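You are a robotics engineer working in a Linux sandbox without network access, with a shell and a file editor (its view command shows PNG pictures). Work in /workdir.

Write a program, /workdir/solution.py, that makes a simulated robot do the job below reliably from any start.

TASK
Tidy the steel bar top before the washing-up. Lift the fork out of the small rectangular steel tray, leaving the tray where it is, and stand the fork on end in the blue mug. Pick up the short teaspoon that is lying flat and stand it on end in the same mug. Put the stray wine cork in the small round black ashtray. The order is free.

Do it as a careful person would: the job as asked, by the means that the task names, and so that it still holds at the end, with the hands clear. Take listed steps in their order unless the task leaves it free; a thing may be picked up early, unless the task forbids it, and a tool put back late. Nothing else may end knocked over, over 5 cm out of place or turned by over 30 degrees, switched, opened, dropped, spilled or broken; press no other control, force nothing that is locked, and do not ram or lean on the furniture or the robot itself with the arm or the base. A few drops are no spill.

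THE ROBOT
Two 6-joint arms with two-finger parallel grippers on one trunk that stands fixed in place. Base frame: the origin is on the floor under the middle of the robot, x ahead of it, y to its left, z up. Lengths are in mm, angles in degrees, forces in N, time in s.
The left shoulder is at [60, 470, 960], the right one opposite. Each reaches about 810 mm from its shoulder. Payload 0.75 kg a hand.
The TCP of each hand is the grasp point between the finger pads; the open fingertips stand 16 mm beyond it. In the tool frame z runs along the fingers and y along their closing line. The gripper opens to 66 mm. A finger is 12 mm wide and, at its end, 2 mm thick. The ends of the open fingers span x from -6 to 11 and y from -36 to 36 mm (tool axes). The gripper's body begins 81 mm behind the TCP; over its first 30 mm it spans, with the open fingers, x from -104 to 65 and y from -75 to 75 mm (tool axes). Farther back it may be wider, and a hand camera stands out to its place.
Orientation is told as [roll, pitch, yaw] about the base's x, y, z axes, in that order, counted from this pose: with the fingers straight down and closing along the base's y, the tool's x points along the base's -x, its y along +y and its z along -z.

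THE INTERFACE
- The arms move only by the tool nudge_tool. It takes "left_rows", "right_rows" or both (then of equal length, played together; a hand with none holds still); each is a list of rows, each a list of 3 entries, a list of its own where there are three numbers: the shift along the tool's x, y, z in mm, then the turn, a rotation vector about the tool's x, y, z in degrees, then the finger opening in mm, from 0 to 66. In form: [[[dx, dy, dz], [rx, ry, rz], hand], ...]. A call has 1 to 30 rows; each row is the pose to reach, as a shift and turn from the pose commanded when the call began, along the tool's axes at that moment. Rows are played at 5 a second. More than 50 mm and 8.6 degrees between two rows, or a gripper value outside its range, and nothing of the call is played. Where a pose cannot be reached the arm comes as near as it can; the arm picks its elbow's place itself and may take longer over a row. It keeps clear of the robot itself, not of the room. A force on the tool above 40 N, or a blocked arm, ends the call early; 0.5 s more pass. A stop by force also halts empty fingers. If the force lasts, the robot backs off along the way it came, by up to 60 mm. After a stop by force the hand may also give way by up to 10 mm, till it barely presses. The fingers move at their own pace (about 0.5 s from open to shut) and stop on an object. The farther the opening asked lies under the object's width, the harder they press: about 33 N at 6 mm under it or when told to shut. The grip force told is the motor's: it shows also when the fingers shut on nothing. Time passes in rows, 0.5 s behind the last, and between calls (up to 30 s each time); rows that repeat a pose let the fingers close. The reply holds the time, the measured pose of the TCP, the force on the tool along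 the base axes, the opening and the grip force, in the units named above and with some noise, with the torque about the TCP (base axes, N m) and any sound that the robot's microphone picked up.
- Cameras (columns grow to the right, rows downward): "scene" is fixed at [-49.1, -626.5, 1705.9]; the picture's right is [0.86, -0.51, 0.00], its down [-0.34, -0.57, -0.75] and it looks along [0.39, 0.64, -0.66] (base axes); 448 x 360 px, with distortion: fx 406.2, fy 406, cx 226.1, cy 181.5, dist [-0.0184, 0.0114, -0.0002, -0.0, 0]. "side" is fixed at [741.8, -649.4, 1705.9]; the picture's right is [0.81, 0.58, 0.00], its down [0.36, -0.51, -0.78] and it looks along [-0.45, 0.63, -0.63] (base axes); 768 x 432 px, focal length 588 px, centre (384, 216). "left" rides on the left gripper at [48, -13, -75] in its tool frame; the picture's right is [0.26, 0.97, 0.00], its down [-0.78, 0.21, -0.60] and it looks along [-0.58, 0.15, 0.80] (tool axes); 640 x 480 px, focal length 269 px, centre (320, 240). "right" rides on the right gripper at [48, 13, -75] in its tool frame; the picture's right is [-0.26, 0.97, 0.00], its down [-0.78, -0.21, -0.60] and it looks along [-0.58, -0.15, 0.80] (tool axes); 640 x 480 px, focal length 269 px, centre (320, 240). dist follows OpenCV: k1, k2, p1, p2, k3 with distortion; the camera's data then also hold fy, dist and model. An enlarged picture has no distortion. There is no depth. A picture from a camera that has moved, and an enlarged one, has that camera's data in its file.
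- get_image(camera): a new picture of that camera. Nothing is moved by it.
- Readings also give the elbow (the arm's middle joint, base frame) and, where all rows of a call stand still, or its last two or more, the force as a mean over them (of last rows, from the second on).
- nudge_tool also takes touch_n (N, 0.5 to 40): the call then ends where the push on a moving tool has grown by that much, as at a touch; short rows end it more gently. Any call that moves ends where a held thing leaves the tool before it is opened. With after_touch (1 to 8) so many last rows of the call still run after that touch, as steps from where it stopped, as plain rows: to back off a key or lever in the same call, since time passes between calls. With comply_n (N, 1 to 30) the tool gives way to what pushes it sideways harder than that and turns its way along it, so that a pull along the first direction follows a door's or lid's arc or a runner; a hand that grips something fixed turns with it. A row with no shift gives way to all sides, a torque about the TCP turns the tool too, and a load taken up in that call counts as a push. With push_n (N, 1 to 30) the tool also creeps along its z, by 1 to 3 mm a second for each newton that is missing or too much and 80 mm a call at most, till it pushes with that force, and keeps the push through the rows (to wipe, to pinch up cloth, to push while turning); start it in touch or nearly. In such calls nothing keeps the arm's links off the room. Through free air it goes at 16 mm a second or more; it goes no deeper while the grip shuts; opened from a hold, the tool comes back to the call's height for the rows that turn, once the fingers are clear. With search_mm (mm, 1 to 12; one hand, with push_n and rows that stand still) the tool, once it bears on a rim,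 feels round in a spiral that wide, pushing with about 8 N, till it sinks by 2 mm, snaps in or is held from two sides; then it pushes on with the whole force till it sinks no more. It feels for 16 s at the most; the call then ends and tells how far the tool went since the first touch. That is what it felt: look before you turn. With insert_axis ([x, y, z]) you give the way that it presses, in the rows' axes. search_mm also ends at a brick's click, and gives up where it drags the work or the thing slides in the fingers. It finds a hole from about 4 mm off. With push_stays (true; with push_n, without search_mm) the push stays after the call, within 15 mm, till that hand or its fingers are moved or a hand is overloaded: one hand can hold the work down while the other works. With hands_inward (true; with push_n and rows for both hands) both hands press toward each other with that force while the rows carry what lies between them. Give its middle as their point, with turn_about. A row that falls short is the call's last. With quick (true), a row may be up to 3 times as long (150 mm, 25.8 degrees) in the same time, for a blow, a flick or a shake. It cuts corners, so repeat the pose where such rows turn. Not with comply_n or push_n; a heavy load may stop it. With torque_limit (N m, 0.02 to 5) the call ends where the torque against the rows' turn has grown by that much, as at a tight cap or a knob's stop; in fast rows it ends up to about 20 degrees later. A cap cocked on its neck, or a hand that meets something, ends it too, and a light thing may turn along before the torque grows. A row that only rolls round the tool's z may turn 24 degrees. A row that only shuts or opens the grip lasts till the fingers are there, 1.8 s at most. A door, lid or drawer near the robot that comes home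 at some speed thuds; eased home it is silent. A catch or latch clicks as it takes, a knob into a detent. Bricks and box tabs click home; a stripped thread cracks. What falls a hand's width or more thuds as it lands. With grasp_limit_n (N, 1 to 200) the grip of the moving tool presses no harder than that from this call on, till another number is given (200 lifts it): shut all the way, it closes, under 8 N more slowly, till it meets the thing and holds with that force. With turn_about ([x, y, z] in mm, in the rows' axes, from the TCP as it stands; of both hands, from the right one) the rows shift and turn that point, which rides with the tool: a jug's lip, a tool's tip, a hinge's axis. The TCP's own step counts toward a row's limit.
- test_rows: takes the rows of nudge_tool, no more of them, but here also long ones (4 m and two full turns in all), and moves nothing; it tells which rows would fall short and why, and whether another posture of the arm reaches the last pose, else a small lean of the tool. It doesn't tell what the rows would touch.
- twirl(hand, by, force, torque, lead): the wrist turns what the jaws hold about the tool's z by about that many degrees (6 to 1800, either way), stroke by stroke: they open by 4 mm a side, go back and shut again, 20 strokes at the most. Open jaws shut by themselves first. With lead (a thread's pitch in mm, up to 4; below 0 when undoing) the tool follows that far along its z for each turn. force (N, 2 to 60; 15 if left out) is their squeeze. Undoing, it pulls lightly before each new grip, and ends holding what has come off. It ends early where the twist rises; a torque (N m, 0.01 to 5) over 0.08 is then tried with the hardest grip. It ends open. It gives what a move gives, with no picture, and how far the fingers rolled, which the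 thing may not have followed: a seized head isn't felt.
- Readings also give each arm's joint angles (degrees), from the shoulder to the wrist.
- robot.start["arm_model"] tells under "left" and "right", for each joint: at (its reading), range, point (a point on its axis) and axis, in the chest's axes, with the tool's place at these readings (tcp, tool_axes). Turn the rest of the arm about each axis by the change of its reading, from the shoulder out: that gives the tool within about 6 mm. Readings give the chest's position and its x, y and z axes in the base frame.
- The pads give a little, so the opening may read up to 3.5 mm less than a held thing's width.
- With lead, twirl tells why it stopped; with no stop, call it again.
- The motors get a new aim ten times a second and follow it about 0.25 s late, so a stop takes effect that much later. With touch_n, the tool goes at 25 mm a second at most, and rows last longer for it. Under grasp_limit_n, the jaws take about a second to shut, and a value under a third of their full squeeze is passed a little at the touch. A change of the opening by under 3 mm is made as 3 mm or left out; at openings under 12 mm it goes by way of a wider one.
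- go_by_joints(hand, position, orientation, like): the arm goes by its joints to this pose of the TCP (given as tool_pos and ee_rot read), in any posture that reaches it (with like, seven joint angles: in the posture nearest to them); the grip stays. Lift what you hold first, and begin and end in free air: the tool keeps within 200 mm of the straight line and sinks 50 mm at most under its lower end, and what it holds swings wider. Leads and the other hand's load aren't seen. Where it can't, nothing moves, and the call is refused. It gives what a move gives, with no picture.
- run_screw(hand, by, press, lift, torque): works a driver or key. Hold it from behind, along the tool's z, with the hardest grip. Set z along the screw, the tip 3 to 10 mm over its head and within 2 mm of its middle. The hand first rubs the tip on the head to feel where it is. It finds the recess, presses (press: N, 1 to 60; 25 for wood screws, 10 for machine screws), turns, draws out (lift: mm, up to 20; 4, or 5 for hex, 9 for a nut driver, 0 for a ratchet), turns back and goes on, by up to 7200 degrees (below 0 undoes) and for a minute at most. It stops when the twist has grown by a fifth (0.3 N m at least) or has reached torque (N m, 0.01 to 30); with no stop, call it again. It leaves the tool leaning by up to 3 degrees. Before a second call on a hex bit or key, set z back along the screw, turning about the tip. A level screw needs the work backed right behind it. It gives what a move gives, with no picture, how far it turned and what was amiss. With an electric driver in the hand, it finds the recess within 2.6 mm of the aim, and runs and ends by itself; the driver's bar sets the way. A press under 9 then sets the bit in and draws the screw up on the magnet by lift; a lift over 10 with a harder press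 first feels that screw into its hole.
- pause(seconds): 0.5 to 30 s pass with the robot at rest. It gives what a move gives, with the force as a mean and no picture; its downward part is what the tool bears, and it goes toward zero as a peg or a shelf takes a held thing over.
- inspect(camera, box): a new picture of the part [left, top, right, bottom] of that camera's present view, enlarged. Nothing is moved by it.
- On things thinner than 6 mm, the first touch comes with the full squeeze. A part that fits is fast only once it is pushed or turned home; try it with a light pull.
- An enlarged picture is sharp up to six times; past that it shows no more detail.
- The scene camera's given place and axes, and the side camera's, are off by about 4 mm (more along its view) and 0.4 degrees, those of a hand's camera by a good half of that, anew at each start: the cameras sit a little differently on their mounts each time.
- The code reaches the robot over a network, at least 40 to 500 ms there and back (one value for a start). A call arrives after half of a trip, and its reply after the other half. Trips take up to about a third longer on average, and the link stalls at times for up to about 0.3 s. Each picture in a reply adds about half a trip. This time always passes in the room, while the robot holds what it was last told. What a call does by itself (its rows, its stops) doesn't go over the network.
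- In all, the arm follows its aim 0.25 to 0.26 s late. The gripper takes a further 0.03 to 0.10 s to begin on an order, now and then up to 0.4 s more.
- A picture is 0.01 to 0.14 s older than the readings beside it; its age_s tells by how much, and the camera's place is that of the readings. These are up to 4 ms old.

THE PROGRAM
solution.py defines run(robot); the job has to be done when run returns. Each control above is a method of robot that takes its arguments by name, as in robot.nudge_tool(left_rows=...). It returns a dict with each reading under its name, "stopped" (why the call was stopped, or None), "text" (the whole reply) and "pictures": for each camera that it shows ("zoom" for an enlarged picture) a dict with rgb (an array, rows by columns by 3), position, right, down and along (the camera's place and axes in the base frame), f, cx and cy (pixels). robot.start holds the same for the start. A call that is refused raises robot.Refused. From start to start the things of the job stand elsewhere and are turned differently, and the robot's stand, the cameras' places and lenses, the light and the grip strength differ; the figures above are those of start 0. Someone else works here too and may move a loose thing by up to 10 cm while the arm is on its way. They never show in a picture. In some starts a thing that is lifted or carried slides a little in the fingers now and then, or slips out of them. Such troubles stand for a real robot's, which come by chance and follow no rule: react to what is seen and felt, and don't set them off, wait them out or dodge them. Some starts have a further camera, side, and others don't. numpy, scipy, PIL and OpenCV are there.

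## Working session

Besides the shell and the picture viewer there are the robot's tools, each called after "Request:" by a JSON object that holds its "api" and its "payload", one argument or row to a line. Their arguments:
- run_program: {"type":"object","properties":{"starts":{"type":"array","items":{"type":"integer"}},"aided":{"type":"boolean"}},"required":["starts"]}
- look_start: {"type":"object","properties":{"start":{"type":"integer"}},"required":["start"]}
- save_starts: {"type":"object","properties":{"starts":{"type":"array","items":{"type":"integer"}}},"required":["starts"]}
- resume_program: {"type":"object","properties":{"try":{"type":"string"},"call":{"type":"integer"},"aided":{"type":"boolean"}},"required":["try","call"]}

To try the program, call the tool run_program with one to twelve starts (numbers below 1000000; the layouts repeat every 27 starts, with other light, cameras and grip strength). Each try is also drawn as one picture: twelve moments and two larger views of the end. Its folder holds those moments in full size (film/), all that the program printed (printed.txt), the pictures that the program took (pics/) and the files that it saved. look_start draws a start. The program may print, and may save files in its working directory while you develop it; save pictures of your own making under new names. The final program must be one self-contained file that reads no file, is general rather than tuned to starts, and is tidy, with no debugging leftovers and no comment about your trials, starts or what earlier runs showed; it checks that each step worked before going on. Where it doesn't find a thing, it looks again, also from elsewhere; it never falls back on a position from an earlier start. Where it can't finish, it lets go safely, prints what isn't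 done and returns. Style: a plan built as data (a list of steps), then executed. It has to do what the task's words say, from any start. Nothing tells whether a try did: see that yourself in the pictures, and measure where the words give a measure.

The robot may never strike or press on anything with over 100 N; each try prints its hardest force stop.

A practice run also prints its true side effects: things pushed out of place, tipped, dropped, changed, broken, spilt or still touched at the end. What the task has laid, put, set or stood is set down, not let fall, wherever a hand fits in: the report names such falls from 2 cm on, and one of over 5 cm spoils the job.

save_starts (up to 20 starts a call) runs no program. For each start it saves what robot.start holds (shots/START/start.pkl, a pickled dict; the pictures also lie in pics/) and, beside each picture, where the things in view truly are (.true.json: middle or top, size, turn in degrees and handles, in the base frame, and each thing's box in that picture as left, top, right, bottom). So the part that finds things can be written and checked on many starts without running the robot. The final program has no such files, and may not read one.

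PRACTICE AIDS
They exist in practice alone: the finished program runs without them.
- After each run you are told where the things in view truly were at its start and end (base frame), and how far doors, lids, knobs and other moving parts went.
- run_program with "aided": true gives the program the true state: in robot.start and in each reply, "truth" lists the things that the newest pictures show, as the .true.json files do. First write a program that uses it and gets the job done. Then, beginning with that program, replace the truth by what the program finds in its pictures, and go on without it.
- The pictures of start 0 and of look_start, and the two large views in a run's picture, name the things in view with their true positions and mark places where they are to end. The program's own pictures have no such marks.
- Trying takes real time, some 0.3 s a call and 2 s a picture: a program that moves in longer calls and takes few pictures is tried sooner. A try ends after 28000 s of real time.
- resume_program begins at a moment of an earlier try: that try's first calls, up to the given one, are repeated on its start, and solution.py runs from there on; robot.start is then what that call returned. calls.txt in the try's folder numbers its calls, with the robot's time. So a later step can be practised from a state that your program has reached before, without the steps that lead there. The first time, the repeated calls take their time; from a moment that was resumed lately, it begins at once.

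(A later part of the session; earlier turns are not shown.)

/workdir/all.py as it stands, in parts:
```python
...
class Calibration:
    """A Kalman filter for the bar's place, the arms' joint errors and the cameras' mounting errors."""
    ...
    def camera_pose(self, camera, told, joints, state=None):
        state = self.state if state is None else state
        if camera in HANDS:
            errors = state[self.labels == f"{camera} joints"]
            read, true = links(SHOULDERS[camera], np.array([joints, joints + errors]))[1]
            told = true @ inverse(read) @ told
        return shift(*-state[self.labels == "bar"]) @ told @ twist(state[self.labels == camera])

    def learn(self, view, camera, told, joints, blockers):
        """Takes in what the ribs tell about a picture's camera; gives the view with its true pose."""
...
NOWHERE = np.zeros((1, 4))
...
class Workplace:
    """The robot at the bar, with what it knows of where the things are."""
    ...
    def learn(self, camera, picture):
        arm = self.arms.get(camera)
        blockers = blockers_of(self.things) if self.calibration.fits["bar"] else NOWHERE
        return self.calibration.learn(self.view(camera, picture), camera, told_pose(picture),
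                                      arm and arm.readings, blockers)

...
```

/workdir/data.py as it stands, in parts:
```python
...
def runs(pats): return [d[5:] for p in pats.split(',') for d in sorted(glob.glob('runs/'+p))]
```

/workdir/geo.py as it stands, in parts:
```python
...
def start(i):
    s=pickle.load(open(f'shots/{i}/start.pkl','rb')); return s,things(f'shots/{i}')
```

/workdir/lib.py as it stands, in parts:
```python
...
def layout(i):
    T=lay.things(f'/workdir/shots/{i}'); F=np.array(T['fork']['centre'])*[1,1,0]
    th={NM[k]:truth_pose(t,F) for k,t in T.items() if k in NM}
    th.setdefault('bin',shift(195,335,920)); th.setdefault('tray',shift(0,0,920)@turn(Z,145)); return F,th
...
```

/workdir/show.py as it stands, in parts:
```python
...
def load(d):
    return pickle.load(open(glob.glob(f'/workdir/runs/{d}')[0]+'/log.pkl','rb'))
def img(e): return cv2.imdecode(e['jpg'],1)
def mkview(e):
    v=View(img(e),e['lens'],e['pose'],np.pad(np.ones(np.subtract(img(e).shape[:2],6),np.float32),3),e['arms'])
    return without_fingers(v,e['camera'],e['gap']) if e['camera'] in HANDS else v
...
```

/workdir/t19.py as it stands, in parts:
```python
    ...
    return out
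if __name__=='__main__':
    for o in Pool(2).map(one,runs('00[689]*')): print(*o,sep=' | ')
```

```bash
cd /workdir && cat > t22.py <<'EOF'
from data import *
for i in range(27):
    S=pickle.load(open(f'shots/{i}/start.pkl','rb')); F=layout(i)[0]; p=S['pictures']['scene']
    print(i,F[:2],np.array(p['position']),np.array(p['position'])-F,np.round(p['along'],2).tolist(),p['rgb'].shape,round(p['f']),'side' in S['pictures'] and np.array(S['pictures']['side']['position'])-F, np.round(S['left_tool_pos']),np.round(S['right_tool_pos']))
L=load('009_start9')
for e in L['views'][:14]: print(e['n'],e['camera'],e['phase'],img(e).shape,e['lens'][0,0],e['fits'])
EOF
python t22.py; cat t5.py | head -40
```

```text
0 [ 420. -180.] [ -49.1 -626.5 1705.9] [-469.1 -446.5 1705.9] [0.39, 0.64, -0.66] (360, 448, 3) 406 [ 321.8 -469.4 1705.9] [ 252.  146. 1202.] [ 300. -470. 1158.]
1 [ 520. -130.] [1003.6 -343.6 1745.3] [ 483.6 -213.6 1745.3] [-0.67, 0.23, -0.7] (360, 448, 3) 418 [-340.7 -536.1 1745.4] [ 285.  211. 1203.] [ 301. -470. 1159.]
2 [ 420. -230.] [ 751.8 -306.8 1773.3] [ 331.8  -76.8 1773.3] [-0.46, 0.34, -0.82] (360, 448, 3) 407 [ 416.3  547.3 1816. ] [ 300.  470. 1158.] [ 301. -187. 1202.]
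3 [ 470. -180.] [1013.2 -161.6 1772.1] [ 543.2   18.4 1772.1] [-0.68, 0.13, -0.72] (360, 448, 3) 351 [-504.4 -355.5 1772.1] [ 300.  470. 1158.] [ 300. -470. 1158.]
4 [ 420. -230.] [-193.8  606.  1586.4] [-613.8  836.  1586.4] [0.62, -0.6, -0.5] (360, 448, 3) 426 [ 257.4 -805.9 1779.1] [ 300.  470. 1158.] [ 300. -470. 1158.]
5 [ 420. -230.] [ -72.8 -463.7 1795.9] [-492.8 -233.7 1795.9] [0.42, 0.53, -0.73] (360, 448, 3) 447 [ 216.7 -366.2 1795.9] [ 300.  470. 1158.] [ 301. -470. 1158.]
6 [ 470. -280.] [1050.7 -381.6 2081.9] [ 580.7 -101.6 2081.9] [-0.52, 0.3, -0.8] (360, 448, 3) 470 [ 141.7 1128.3 2082. ] [ 300.  470. 1158.] [ 258. -134. 1202.]
7 [ 470. -130.] [1158.3 -706.  1901.2] [ 688.3 -576.  1901.2] [-0.64, 0.48, -0.6] (360, 448, 3) 470 [ -40.  -642.6 1693.2] [ 284.  213. 1203.] [ 301. -470. 1158.]
8 [ 420. -130.] [ 891.2  -90.8 1848.9] [ 471.2   39.2 1848.9] [-0.52, -0.0, -0.85] (360, 448, 3) 393 [ 240.8 -571.2 1712.1] [ 256.  138. 1202.] [ 300. -470. 1158.]
9 [ 470. -280.] [ 743.  -604.1 1597.7] [ 273.  -324.1 1597.7] [-0.39, 0.67, -0.64] (360, 448, 3) 376 [ 952.3  -20.6 1780.6] [ 300.  470. 1158.] [ 258. -134. 1201.]
10 [ 470. -180.] [ 941.2 -156.4 1851.3] [ 471.2   23.6 1851.3] [-0.59, 0.12, -0.8] (360, 448, 3) 353 [-451.8 -277.9 1852.3] [ 301.  470. 1158.] [ 300. -470. 1158.]
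11 [ 420. -230.] [-169.9 -594.5 1579.6] [-589.9 -364.5 1579.6] [0.64, 0.6, -0.49] (360, 448, 3) 429 [ 431.  -792.3 1746.7] [ 300.  470. 1158.] [ 300. -470. 1158.]
12 [ 420. -230.] [ 463.9  662.7 1777.8] [  43.9  892.7 1777.8] [-0.11, -0.67, -0.73] (360, 448, 3) 405 [-140.  -370.3 1836. ] [ 300.  470. 1158.] [ 300. -470. 1158.]
13 [ 420. -230.] [ 950.4 -146.8 1802. ] [ 530.4   83.2 1802. ] [-0.66, 0.12, -0.74] (360, 448, 3) 341 [-420.6  772.9 1802. ] [ 300.  470. 1158.] [ 301. -470. 1158.]
14 [ 470. -280.] [ 552.5  623.3 1828.8] [  82.5  903.3 1828.8] [-0.12, -0.59, -0.8] (360, 448, 3) 373 [ 274.1  -89.8 1828.8] [ 300.  470. 1158.] [ 302. -186. 1202.]
15 [ 420. -230.] [-298.8 -663.5 1994.4] [-718.8 -433.5 1994.4] [0.52, 0.5, -0.7] (360, 448, 3) 470 [ 212.5 -411.9 1742.2] [ 301.  469. 1158.] [ 301. -470. 1158.]
16 [ 420. -230.] [ 132.2  663.5 1740.8] [-287.8  893.5 1740.8] [0.24, -0.73, -0.65] (360, 448, 3) 470 [ 553.6  366.6 1767. ] [ 300.  470. 1158.] [ 253. -142. 1202.]
17 [ 420. -230.] [ 879.7 -596.2 1642. ] [ 459.7 -366.2 1642. ] [-0.61, 0.52, -0.6] (360, 448, 3) 426 [ 822.2  154.3 2075.3] [ 300.  471. 1158.] [ 300. -470. 1159.]
18 [ 470. -280.] [ 699.8 -465.8 1764.3] [ 229.8 -185.8 1764.3] [-0.38, 0.49, -0.79] (360, 448, 3) 342 [ 151.9  953.7 1764.4] [ 300.  470. 1197.] [ 256. -136. 1202.]
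19 [ 470. -130.] [ 929.  -247.3 1846.7] [ 459.  -117.3 1846.7] [-0.57, 0.16, -0.8] (360, 448, 3) 389 [   22.9 -1003.   1785. ] [ 257.  135. 1202.] [ 300. -471. 1158.]
20 [ 420. -230.] [1155.3 -646.7 1925.4] [ 735.3 -416.7 1925.4] [-0.64, 0.43, -0.63] (360, 448, 3) 470 [ 541.3  527.8 1801.3] [ 300.  470. 1158.] [ 300. -470. 1158.]
21 [ 420. -180.] [ 422.8 -682.6 1784. ] [   2.8 -502.6 1784. ] [-0.1, 0.7, -0.7] (360, 448, 3) 470 [ 613.5 -411.4 2035. ] [ 302.  187. 1202.] [ 301. -470. 1158.]
22 [ 420. -230.] [ 926.5 -271.8 1723.3] [ 506.5  -41.8 1723.3] [-0.6, 0.33, -0.73] (360, 448, 3) 417 [ 122.7 -545.3 1960.7] [ 300.  470. 1158.] [ 297. -193. 1202.]
23 [ 470. -180.] [ 963.2   23.2 1866.2] [ 493.2  203.2 1866.2] [-0.59, -0.02, -0.81] (360, 448, 3) 351 [-276.8 -355.3 1866.2] [ 300.  470. 1159.] [ 301. -470. 1158.]
24 [ 470. -130.] [ 648.8  549.5 1821.2] [ 178.8  679.5 1821.2] [-0.27, -0.49, -0.83] (360, 448, 3) 386 [ 338.8 -365.2 1821.3] [ 284.  211. 1202.] [ 300. -470. 1158.]
25 [ 470. -230.] [ 864.2 -897.  1905.3] [ 394.2 -667.  1905.3] [-0.42, 0.64, -0.64] (360, 448, 3) 470 [-558.4 -347.8 1694.7] [ 300.  470. 1158.] [ 301. -470. 1158.]
26 [ 420. -130.] [ 960.1  -31.3 1784.9] [ 540.1   98.7 1784.9] [-0.63, -0.03, -0.77] (360, 448, 3) 390 [ -20.9 -731.3 2092.8] [ 282.  215. 1202.] [ 301. -470. 1158.]
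0 scene find_bar (360, 448, 3) 376.3 {'bar': 24, 'left joints': 0, 'right joints': 0, 'left': 7, 'right': 7, 'scene': 5, 'side': 5}
1 side find_bar (432, 768, 3) 593.5 {'bar': 24, 'left joints': 0, 'right joints': 0, 'left': 7, 'right': 7, 'scene': 5, 'side': 5}
2 scene find_bar (358, 448, 3) 511.8 {'bar': 3, 'left joints': 0, 'right joints': 0, 'left': 0, 'right': 0, 'scene': 2, 'side': 1}
3 scene find_bar (358, 448, 3) 813.1 {'bar': 4, 'left joints': 0, 'right joints': 0, 'left': 0, 'right': 0, 'scene': 3, 'side': 1}
4 side find_bar (432, 768, 3) 1313.5 {'bar': 5, 'left joints': 0, 'right joints': 0, 'left': 0, 'right': 0, 'scene': 3, 'side': 2}
5 side find_bar (432, 768, 3) 1602.3 {'bar': 6, 'left joints': 0, 'right joints': 0, 'left': 0, 'right': 0, 'scene': 3, 'side': 3}
6 right survey (480, 640, 3) 269.2 {'bar': 7, 'left joints': 0, 'right joints': 0, 'left': 0, 'right': 1, 'scene': 3, 'side': 3}
7 right survey (480, 640, 3) 269.2 {'bar': 8, 'left joints': 0, 'right joints': 0, 'left': 0, 'right': 2, 'scene': 3, 'side': 3}
8 left survey (480, 640, 3) 269.2 {'bar': 9, 'left joints': 0, 'right joints': 0, 'left': 1, 'right': 2, 'scene': 3, 'side': 3}
9 left survey (480, 640, 3) 269.2 {'bar': 10, 'left joints': 0, 'right joints': 0, 'left': 2, 'right': 2, 'scene': 3, 'side': 3}
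10 scene survey (358, 448, 3) 509.7 {'bar': 11, 'left joints': 0, 'right joints': 0, 'left': 2, 'right': 2, 'scene': 4, 'side': 3}
11 scene survey (358, 448, 3) 813.1 {'bar': 12, 'left joints': 0, 'right joints': 0, 'left': 2, 'right': 2, 'scene': 5, 'side': 3}
12 side survey (432, 768, 3) 1308.0 {'bar': 13, 'left joints': 0, 'right joints': 0, 'left': 2, 'right': 2, 'scene': 5, 'side': 4}
13 side survey (432, 768, 3) 1602.3 {'bar': 14, 'left joints': 0, 'right joints': 0, 'left': 2, 'right': 2, 'scene': 5, 'side': 5}
from kin import *
np.set_printoptions(suppress=True,linewidth=150)
def jac(h,q):
    p,R=fk(h,q); J=[]
    for i in range(6):
        d=np.zeros(6); d[i]=1e-5; p1,R1=fk(h,q+d); J.append(np.r_[(p1-p)/1e-5/1000,Rot.from_matrix(R1@R.T).as_rotvec()/1e-5])
    return np.array(J).T
def pts(h,q):
    B=rz(q[0]); e=shoulder(h)+B@ry(q[1]+A1)@[0,0,L1]; p,R=fk(h,q); return np.array([e,p-R[:,2]*L3,p-R[:,2]*110,p-R[:,2]*110-R[:,0]*100])[:,2]/1000
for st in (0,4,7,9):
  L=pickle.load(open(f'runs/004_start{st}/log.pkl','rb')); E=[];T=[];G=[]
  for l in L:
    h=l['hand']; r=l['r']; q=own(h,r[h+'_joint angles'])
    if abs(q-l['q']).max()>.2: continue
    E.append(np.degrees(l['q']-q)); T.append(jac(h,q).T@np.r_[r[h+'_mean force'],r[h+'_torque']])
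    G.append([(pts(h,q+1e-5*d)-pts(h,q))/1e-5 for d in np.eye(6)])
  E,T,G=map(np.array,(E,T,G))
  for j,cols in enumerate([[],[0,1,2],[1,2],[2,3],[2,3],[3]]):
    A=np.c_[T[:,j],G[:,j][:,cols]]; c=np.linalg.lstsq(A,E[:,j],rcond=None)[0]
    print(st,j,c.round(2),'res',np.std(A@c-E[:,j]).round(2),'fric deg',np.percentile(abs(T[:,j]*c[0]),[50,90]).round(2),'E range',E[:,j].min().round(1),E[:,j].max().round(1))
```

```bash
cd /workdir && cat > t21.py <<'EOF'
from data import *
def one(i):
    class R: pass
    R.start=pickle.load(open(f'shots/{i}/start.pkl','rb')); F=layout(i)[0]-[2,1.3,0]; line=f'{i} F {F[:2]}'
    for cam in ('left','right'):
        if cam not in R.start['pictures']: continue
        W=Workplace(R); t0=time.time(); W.learn(cam,W.whole[cam]); c=W.calibration
        line+=f' | {cam} y {R.start[cam+"_tool_pos"][1]:.0f} '+(f'err {c.state[:2]-F[:2]} sd {np.sqrt(np.diag(c.spread)[:2])}' if c.fits['bar'] else '-')
    return line
if __name__=='__main__':
    for l in Pool(2).map(one,sorted(map(int,os.listdir('shots')))): print(l)
EOF
python t21.py
cat > t23.py <<'EOF'
from data import *
def one(d):
    L=load(d); F=L['F']-[2,1.3,0]; line=d
    for e in [e for e in L['views'] if e['camera']=='scene' and e['call']>0][:4]:
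        c=Calibration(); v=replace(mkview(e),pose=c.camera_pose('scene',e['told'],None)); v.arms=v.arms+np.r_[F[:2]-c.state[:2],0,0]
        c.learn(v,'scene',e['told'],None,NOWHERE)
        line+=f' | {e["phase"][:4]} f{e["lens"][0,0]:.0f} '+(f'{c.state[:2]-F[:2]}' if c.fits['bar'] else '-')
    return line
if __name__=='__main__':
    for l in Pool(2).map(one,runs('00[689]*')): print(l)
EOF
python t23.py
```

```text
0 F [ 418.  -181.3] | left y 146 err [-6.   3.9] sd [9.3 6.3] | right y -470 err [-15.6 -14.1] sd [27.8 22.9]
1 F [ 518.  -131.3] | left y 211 err [  6.7 -15.7] sd [12.  25.9] | right y -470 -
2 F [ 418.  -231.3] | left y 470 err [  8.4 -14.5] sd [15.3 20.4] | right y -187 err [-8.4  0.7] sd [7.6 7.6]
3 F [ 468.  -181.3] | left y 470 err [ 32.4 -10.2] sd [12.1 20. ] | right y -470 err [ 45.5 -21.4] sd [18.9 19.5]
4 F [ 418.  -231.3] | left y 470 err [23.3  3.3] sd [15.9 19.5] | right y -470 err [ -4.4 -15.3] sd [17.5 19.7]
5 F [ 418.  -231.3] | left y 470 err [15.  22.2] sd [15.2 17.8] | right y -470 err [ 7.8 -6.9] sd [20.4 17.9]
6 F [ 468.  -281.3] | left y 470 err [1.1 2.8] sd [13.8 18.7] | right y -134 err [-0.7 -1.3] sd [7.7 6.8]
7 F [ 468.  -131.3] | left y 213 err [ 7.5 -8.6] sd [8.8 7.3] | right y -470 -
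8 F [ 418.  -131.3] | left y 138 err [6.4 0.8] sd [9.7 6.2] | right y -470 -
9 F [ 468.  -281.3] | left y 470 err [0.6 9.6] sd [13.6 12.9] | right y -134 err [ 0.6 -5.4] sd [8.2 7.3]
10 F [ 468.  -181.3] | left y 470 err [ 3.  -5.7] sd [13.8 18.4] | right y -470 err [17.8  4.2] sd [18.4 12.4]
11 F [ 418.  -231.3] | left y 470 err [ 26.9 -42.6] sd [14.5 21. ] | right y -470 err [16.6 -9.1] sd [14.8 15.7]
12 F [ 418.  -231.3] | left y 470 err [ 1.  26.3] sd [16.7 19.3] | right y -470 err [4.8 1.8] sd [20.7 17.2]
13 F [ 418.  -231.3] | left y 470 err [18.7 -0.2] sd [14.8 17.1] | right y -470 err [6.5 8.9] sd [12.2 10.2]
14 F [ 468.  -281.3] | left y 470 err [7.7 4.7] sd [13.5 13. ] | right y -186 err [ 2.5 -6.7] sd [7.6 7.9]
15 F [ 418.  -231.3] | left y 469 err [14.8  9.7] sd [16.  19.3] | right y -470 err [8.  6.3] sd [20.3 15.1]
16 F [ 418.  -231.3] | left y 470 err [ 16.1 -10.7] sd [14.5 17.1] | right y -142 err [-3.2  9.2] sd [7.8 7.7]
17 F [ 418.  -231.3] | left y 471 err [11.4 -3.7] sd [14.5 17.3] | right y -470 err [7.4 0.4] sd [21.1 17.2]
18 F [ 468.  -281.3] | left y 470 err [-5.4 19.7] sd [15.2 13.8] | right y -136 err [ 0.7 -0.6] sd [7.7 6.8]
19 F [ 468.  -131.3] | left y 135 err [ -4.2 -10.5] sd [9.3 8.6] | right y -471 err [17.8 -7.4] sd [21.  15.1]
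20 F [ 418.  -231.3] | left y 470 err [ 9.3 -6. ] sd [15.6 20.5] | right y -470 err [13.1  3. ] sd [12.9 15.6]
21 F [ 418.  -181.3] | left y 187 err [-5.5  9.2] sd [9.9 6.5] | right y -470 err [-24.7 -12.8] sd [23.5 22.5]
22 F [ 418.  -231.3] | left y 470 err [ 14.5 -23.3] sd [14.7 13.8] | right y -193 err [-2.6 -2. ] sd [7.3 7.2]
23 F [ 468.  -181.3] | left y 470 err [  6.6 -15.6] sd [13.3 11.3] | right y -470 err [-4.7 -6. ] sd [15.4 14.3]
24 F [ 468.  -131.3] | left y 211 err [-5.4  5.8] sd [9.4 7.2] | right y -470 -
25 F [ 468.  -231.3] | left y 470 err [ 27.3 -30.2] sd [13.2 11.5] | right y -470 err [ 29.3 -29.6] sd [18.2 17.6]
26 F [ 418.  -131.3] | left y 215 err [-0.2 -0.4] sd [9.6 6.7] | right y -470 -
006_start0 | surv f782 [7.6 0.1] | surv f1002 [ 7.2 -3.7] | plac f1667 [2.4 6.2] | plac f1465 -
008_start1 | surv f654 [8.2 4.5] | surv f734 [10.2  6.8] | plac f1539 [ 14.2 -12.4] | plac f1319 [ 3.6 -2.2]
008_start2 | surv f522 [-10.6 -17.7] | surv f687 [ -9.6 -23.9] | plac f1564 [-0.2 -5.9] | plac f1469 [ 0.5 -4.5]
008_start3 | surv f735 [-0.5  4.9] | surv f800 [-6.1 10.7] | plac f1584 [ 9.5 -4.4]
008_start4 | surv f912 [-10.   -4.3] | surv f775 [-16.4 -11.2] | plac f1198 - | plac f1441 -
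008_start5 | surv f717 [-0.8  6. ] | surv f924 [-0.6 -2.2] | plac f1632 [-2.6 -5.1] | plac f1521 -
008_start6 | surv f814 [-4.6  8.3] | surv f1005 [-14.   -6.6] | plac f2214 [-0.3  9.9] | plac f2152 -
008_start7 | surv f969 [ 8.7 12.1] | surv f1095 [10.6 -1.3] | plac f2125 [ -3.4 -18.7] | plac f1768 [-0.3 -5.8]
008_start8 | surv f888 [-5.6  4.2] | surv f909 [-6. 20.] | plac f1798 [  5.3 -26.7] | plac f1772 -
009_start10 | find f727 [-12.6  11.9] | find f861 [-3.5 21.7] | surv f748 [-11.1   6.9] | surv f861 [-2.5 23.8]
009_start11 | find f757 [9.3 9.8] | find f907 [18.2  3.9] | surv f753 [14.1 13.6] | surv f907 [17.6  4.7]
009_start12 | find f1072 [-2.   3.2] | find f767 [-2.   6.4] | surv f1064 [-2.6  3.2] | surv f767 [-2.1  7.6]
009_start13 | find f736 [5.8 2.8] | find f820 [0.4 4.2] | surv f719 [7.1 4.4] | surv f820 -
009_start14 | find f1130 [ -6.9 -10.7] | find f832 [2.5 4.9] | surv f1102 [ -5.5 -11.6] | surv f827 [4.8 1.1]
009_start15 | find f1056 [6.4 1.5] | find f1201 [16.3 -3.1] | surv f1063 [6.7 0.2] | surv f1192 [15.8 -2.7]
009_start16 | find f966 [-10.7  -8.5] | find f751 [-10.9  -5.5] | surv f971 [-7.2 -7.2] | surv f751 [-14.3  -6.3]
009_start17 | find f619 [  0.1 -18.2] | find f807 [10.1 -6.4] | surv f619 [ 3.4 -9.8] | surv f807 [ 8.1 -2.6]
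009_start9 | find f512 [-1.3 -4.2] | find f813 [ 2.7 -2.5] | surv f510 [-2.7 -1.7] | surv f813 [-0.3 -2.2]
```

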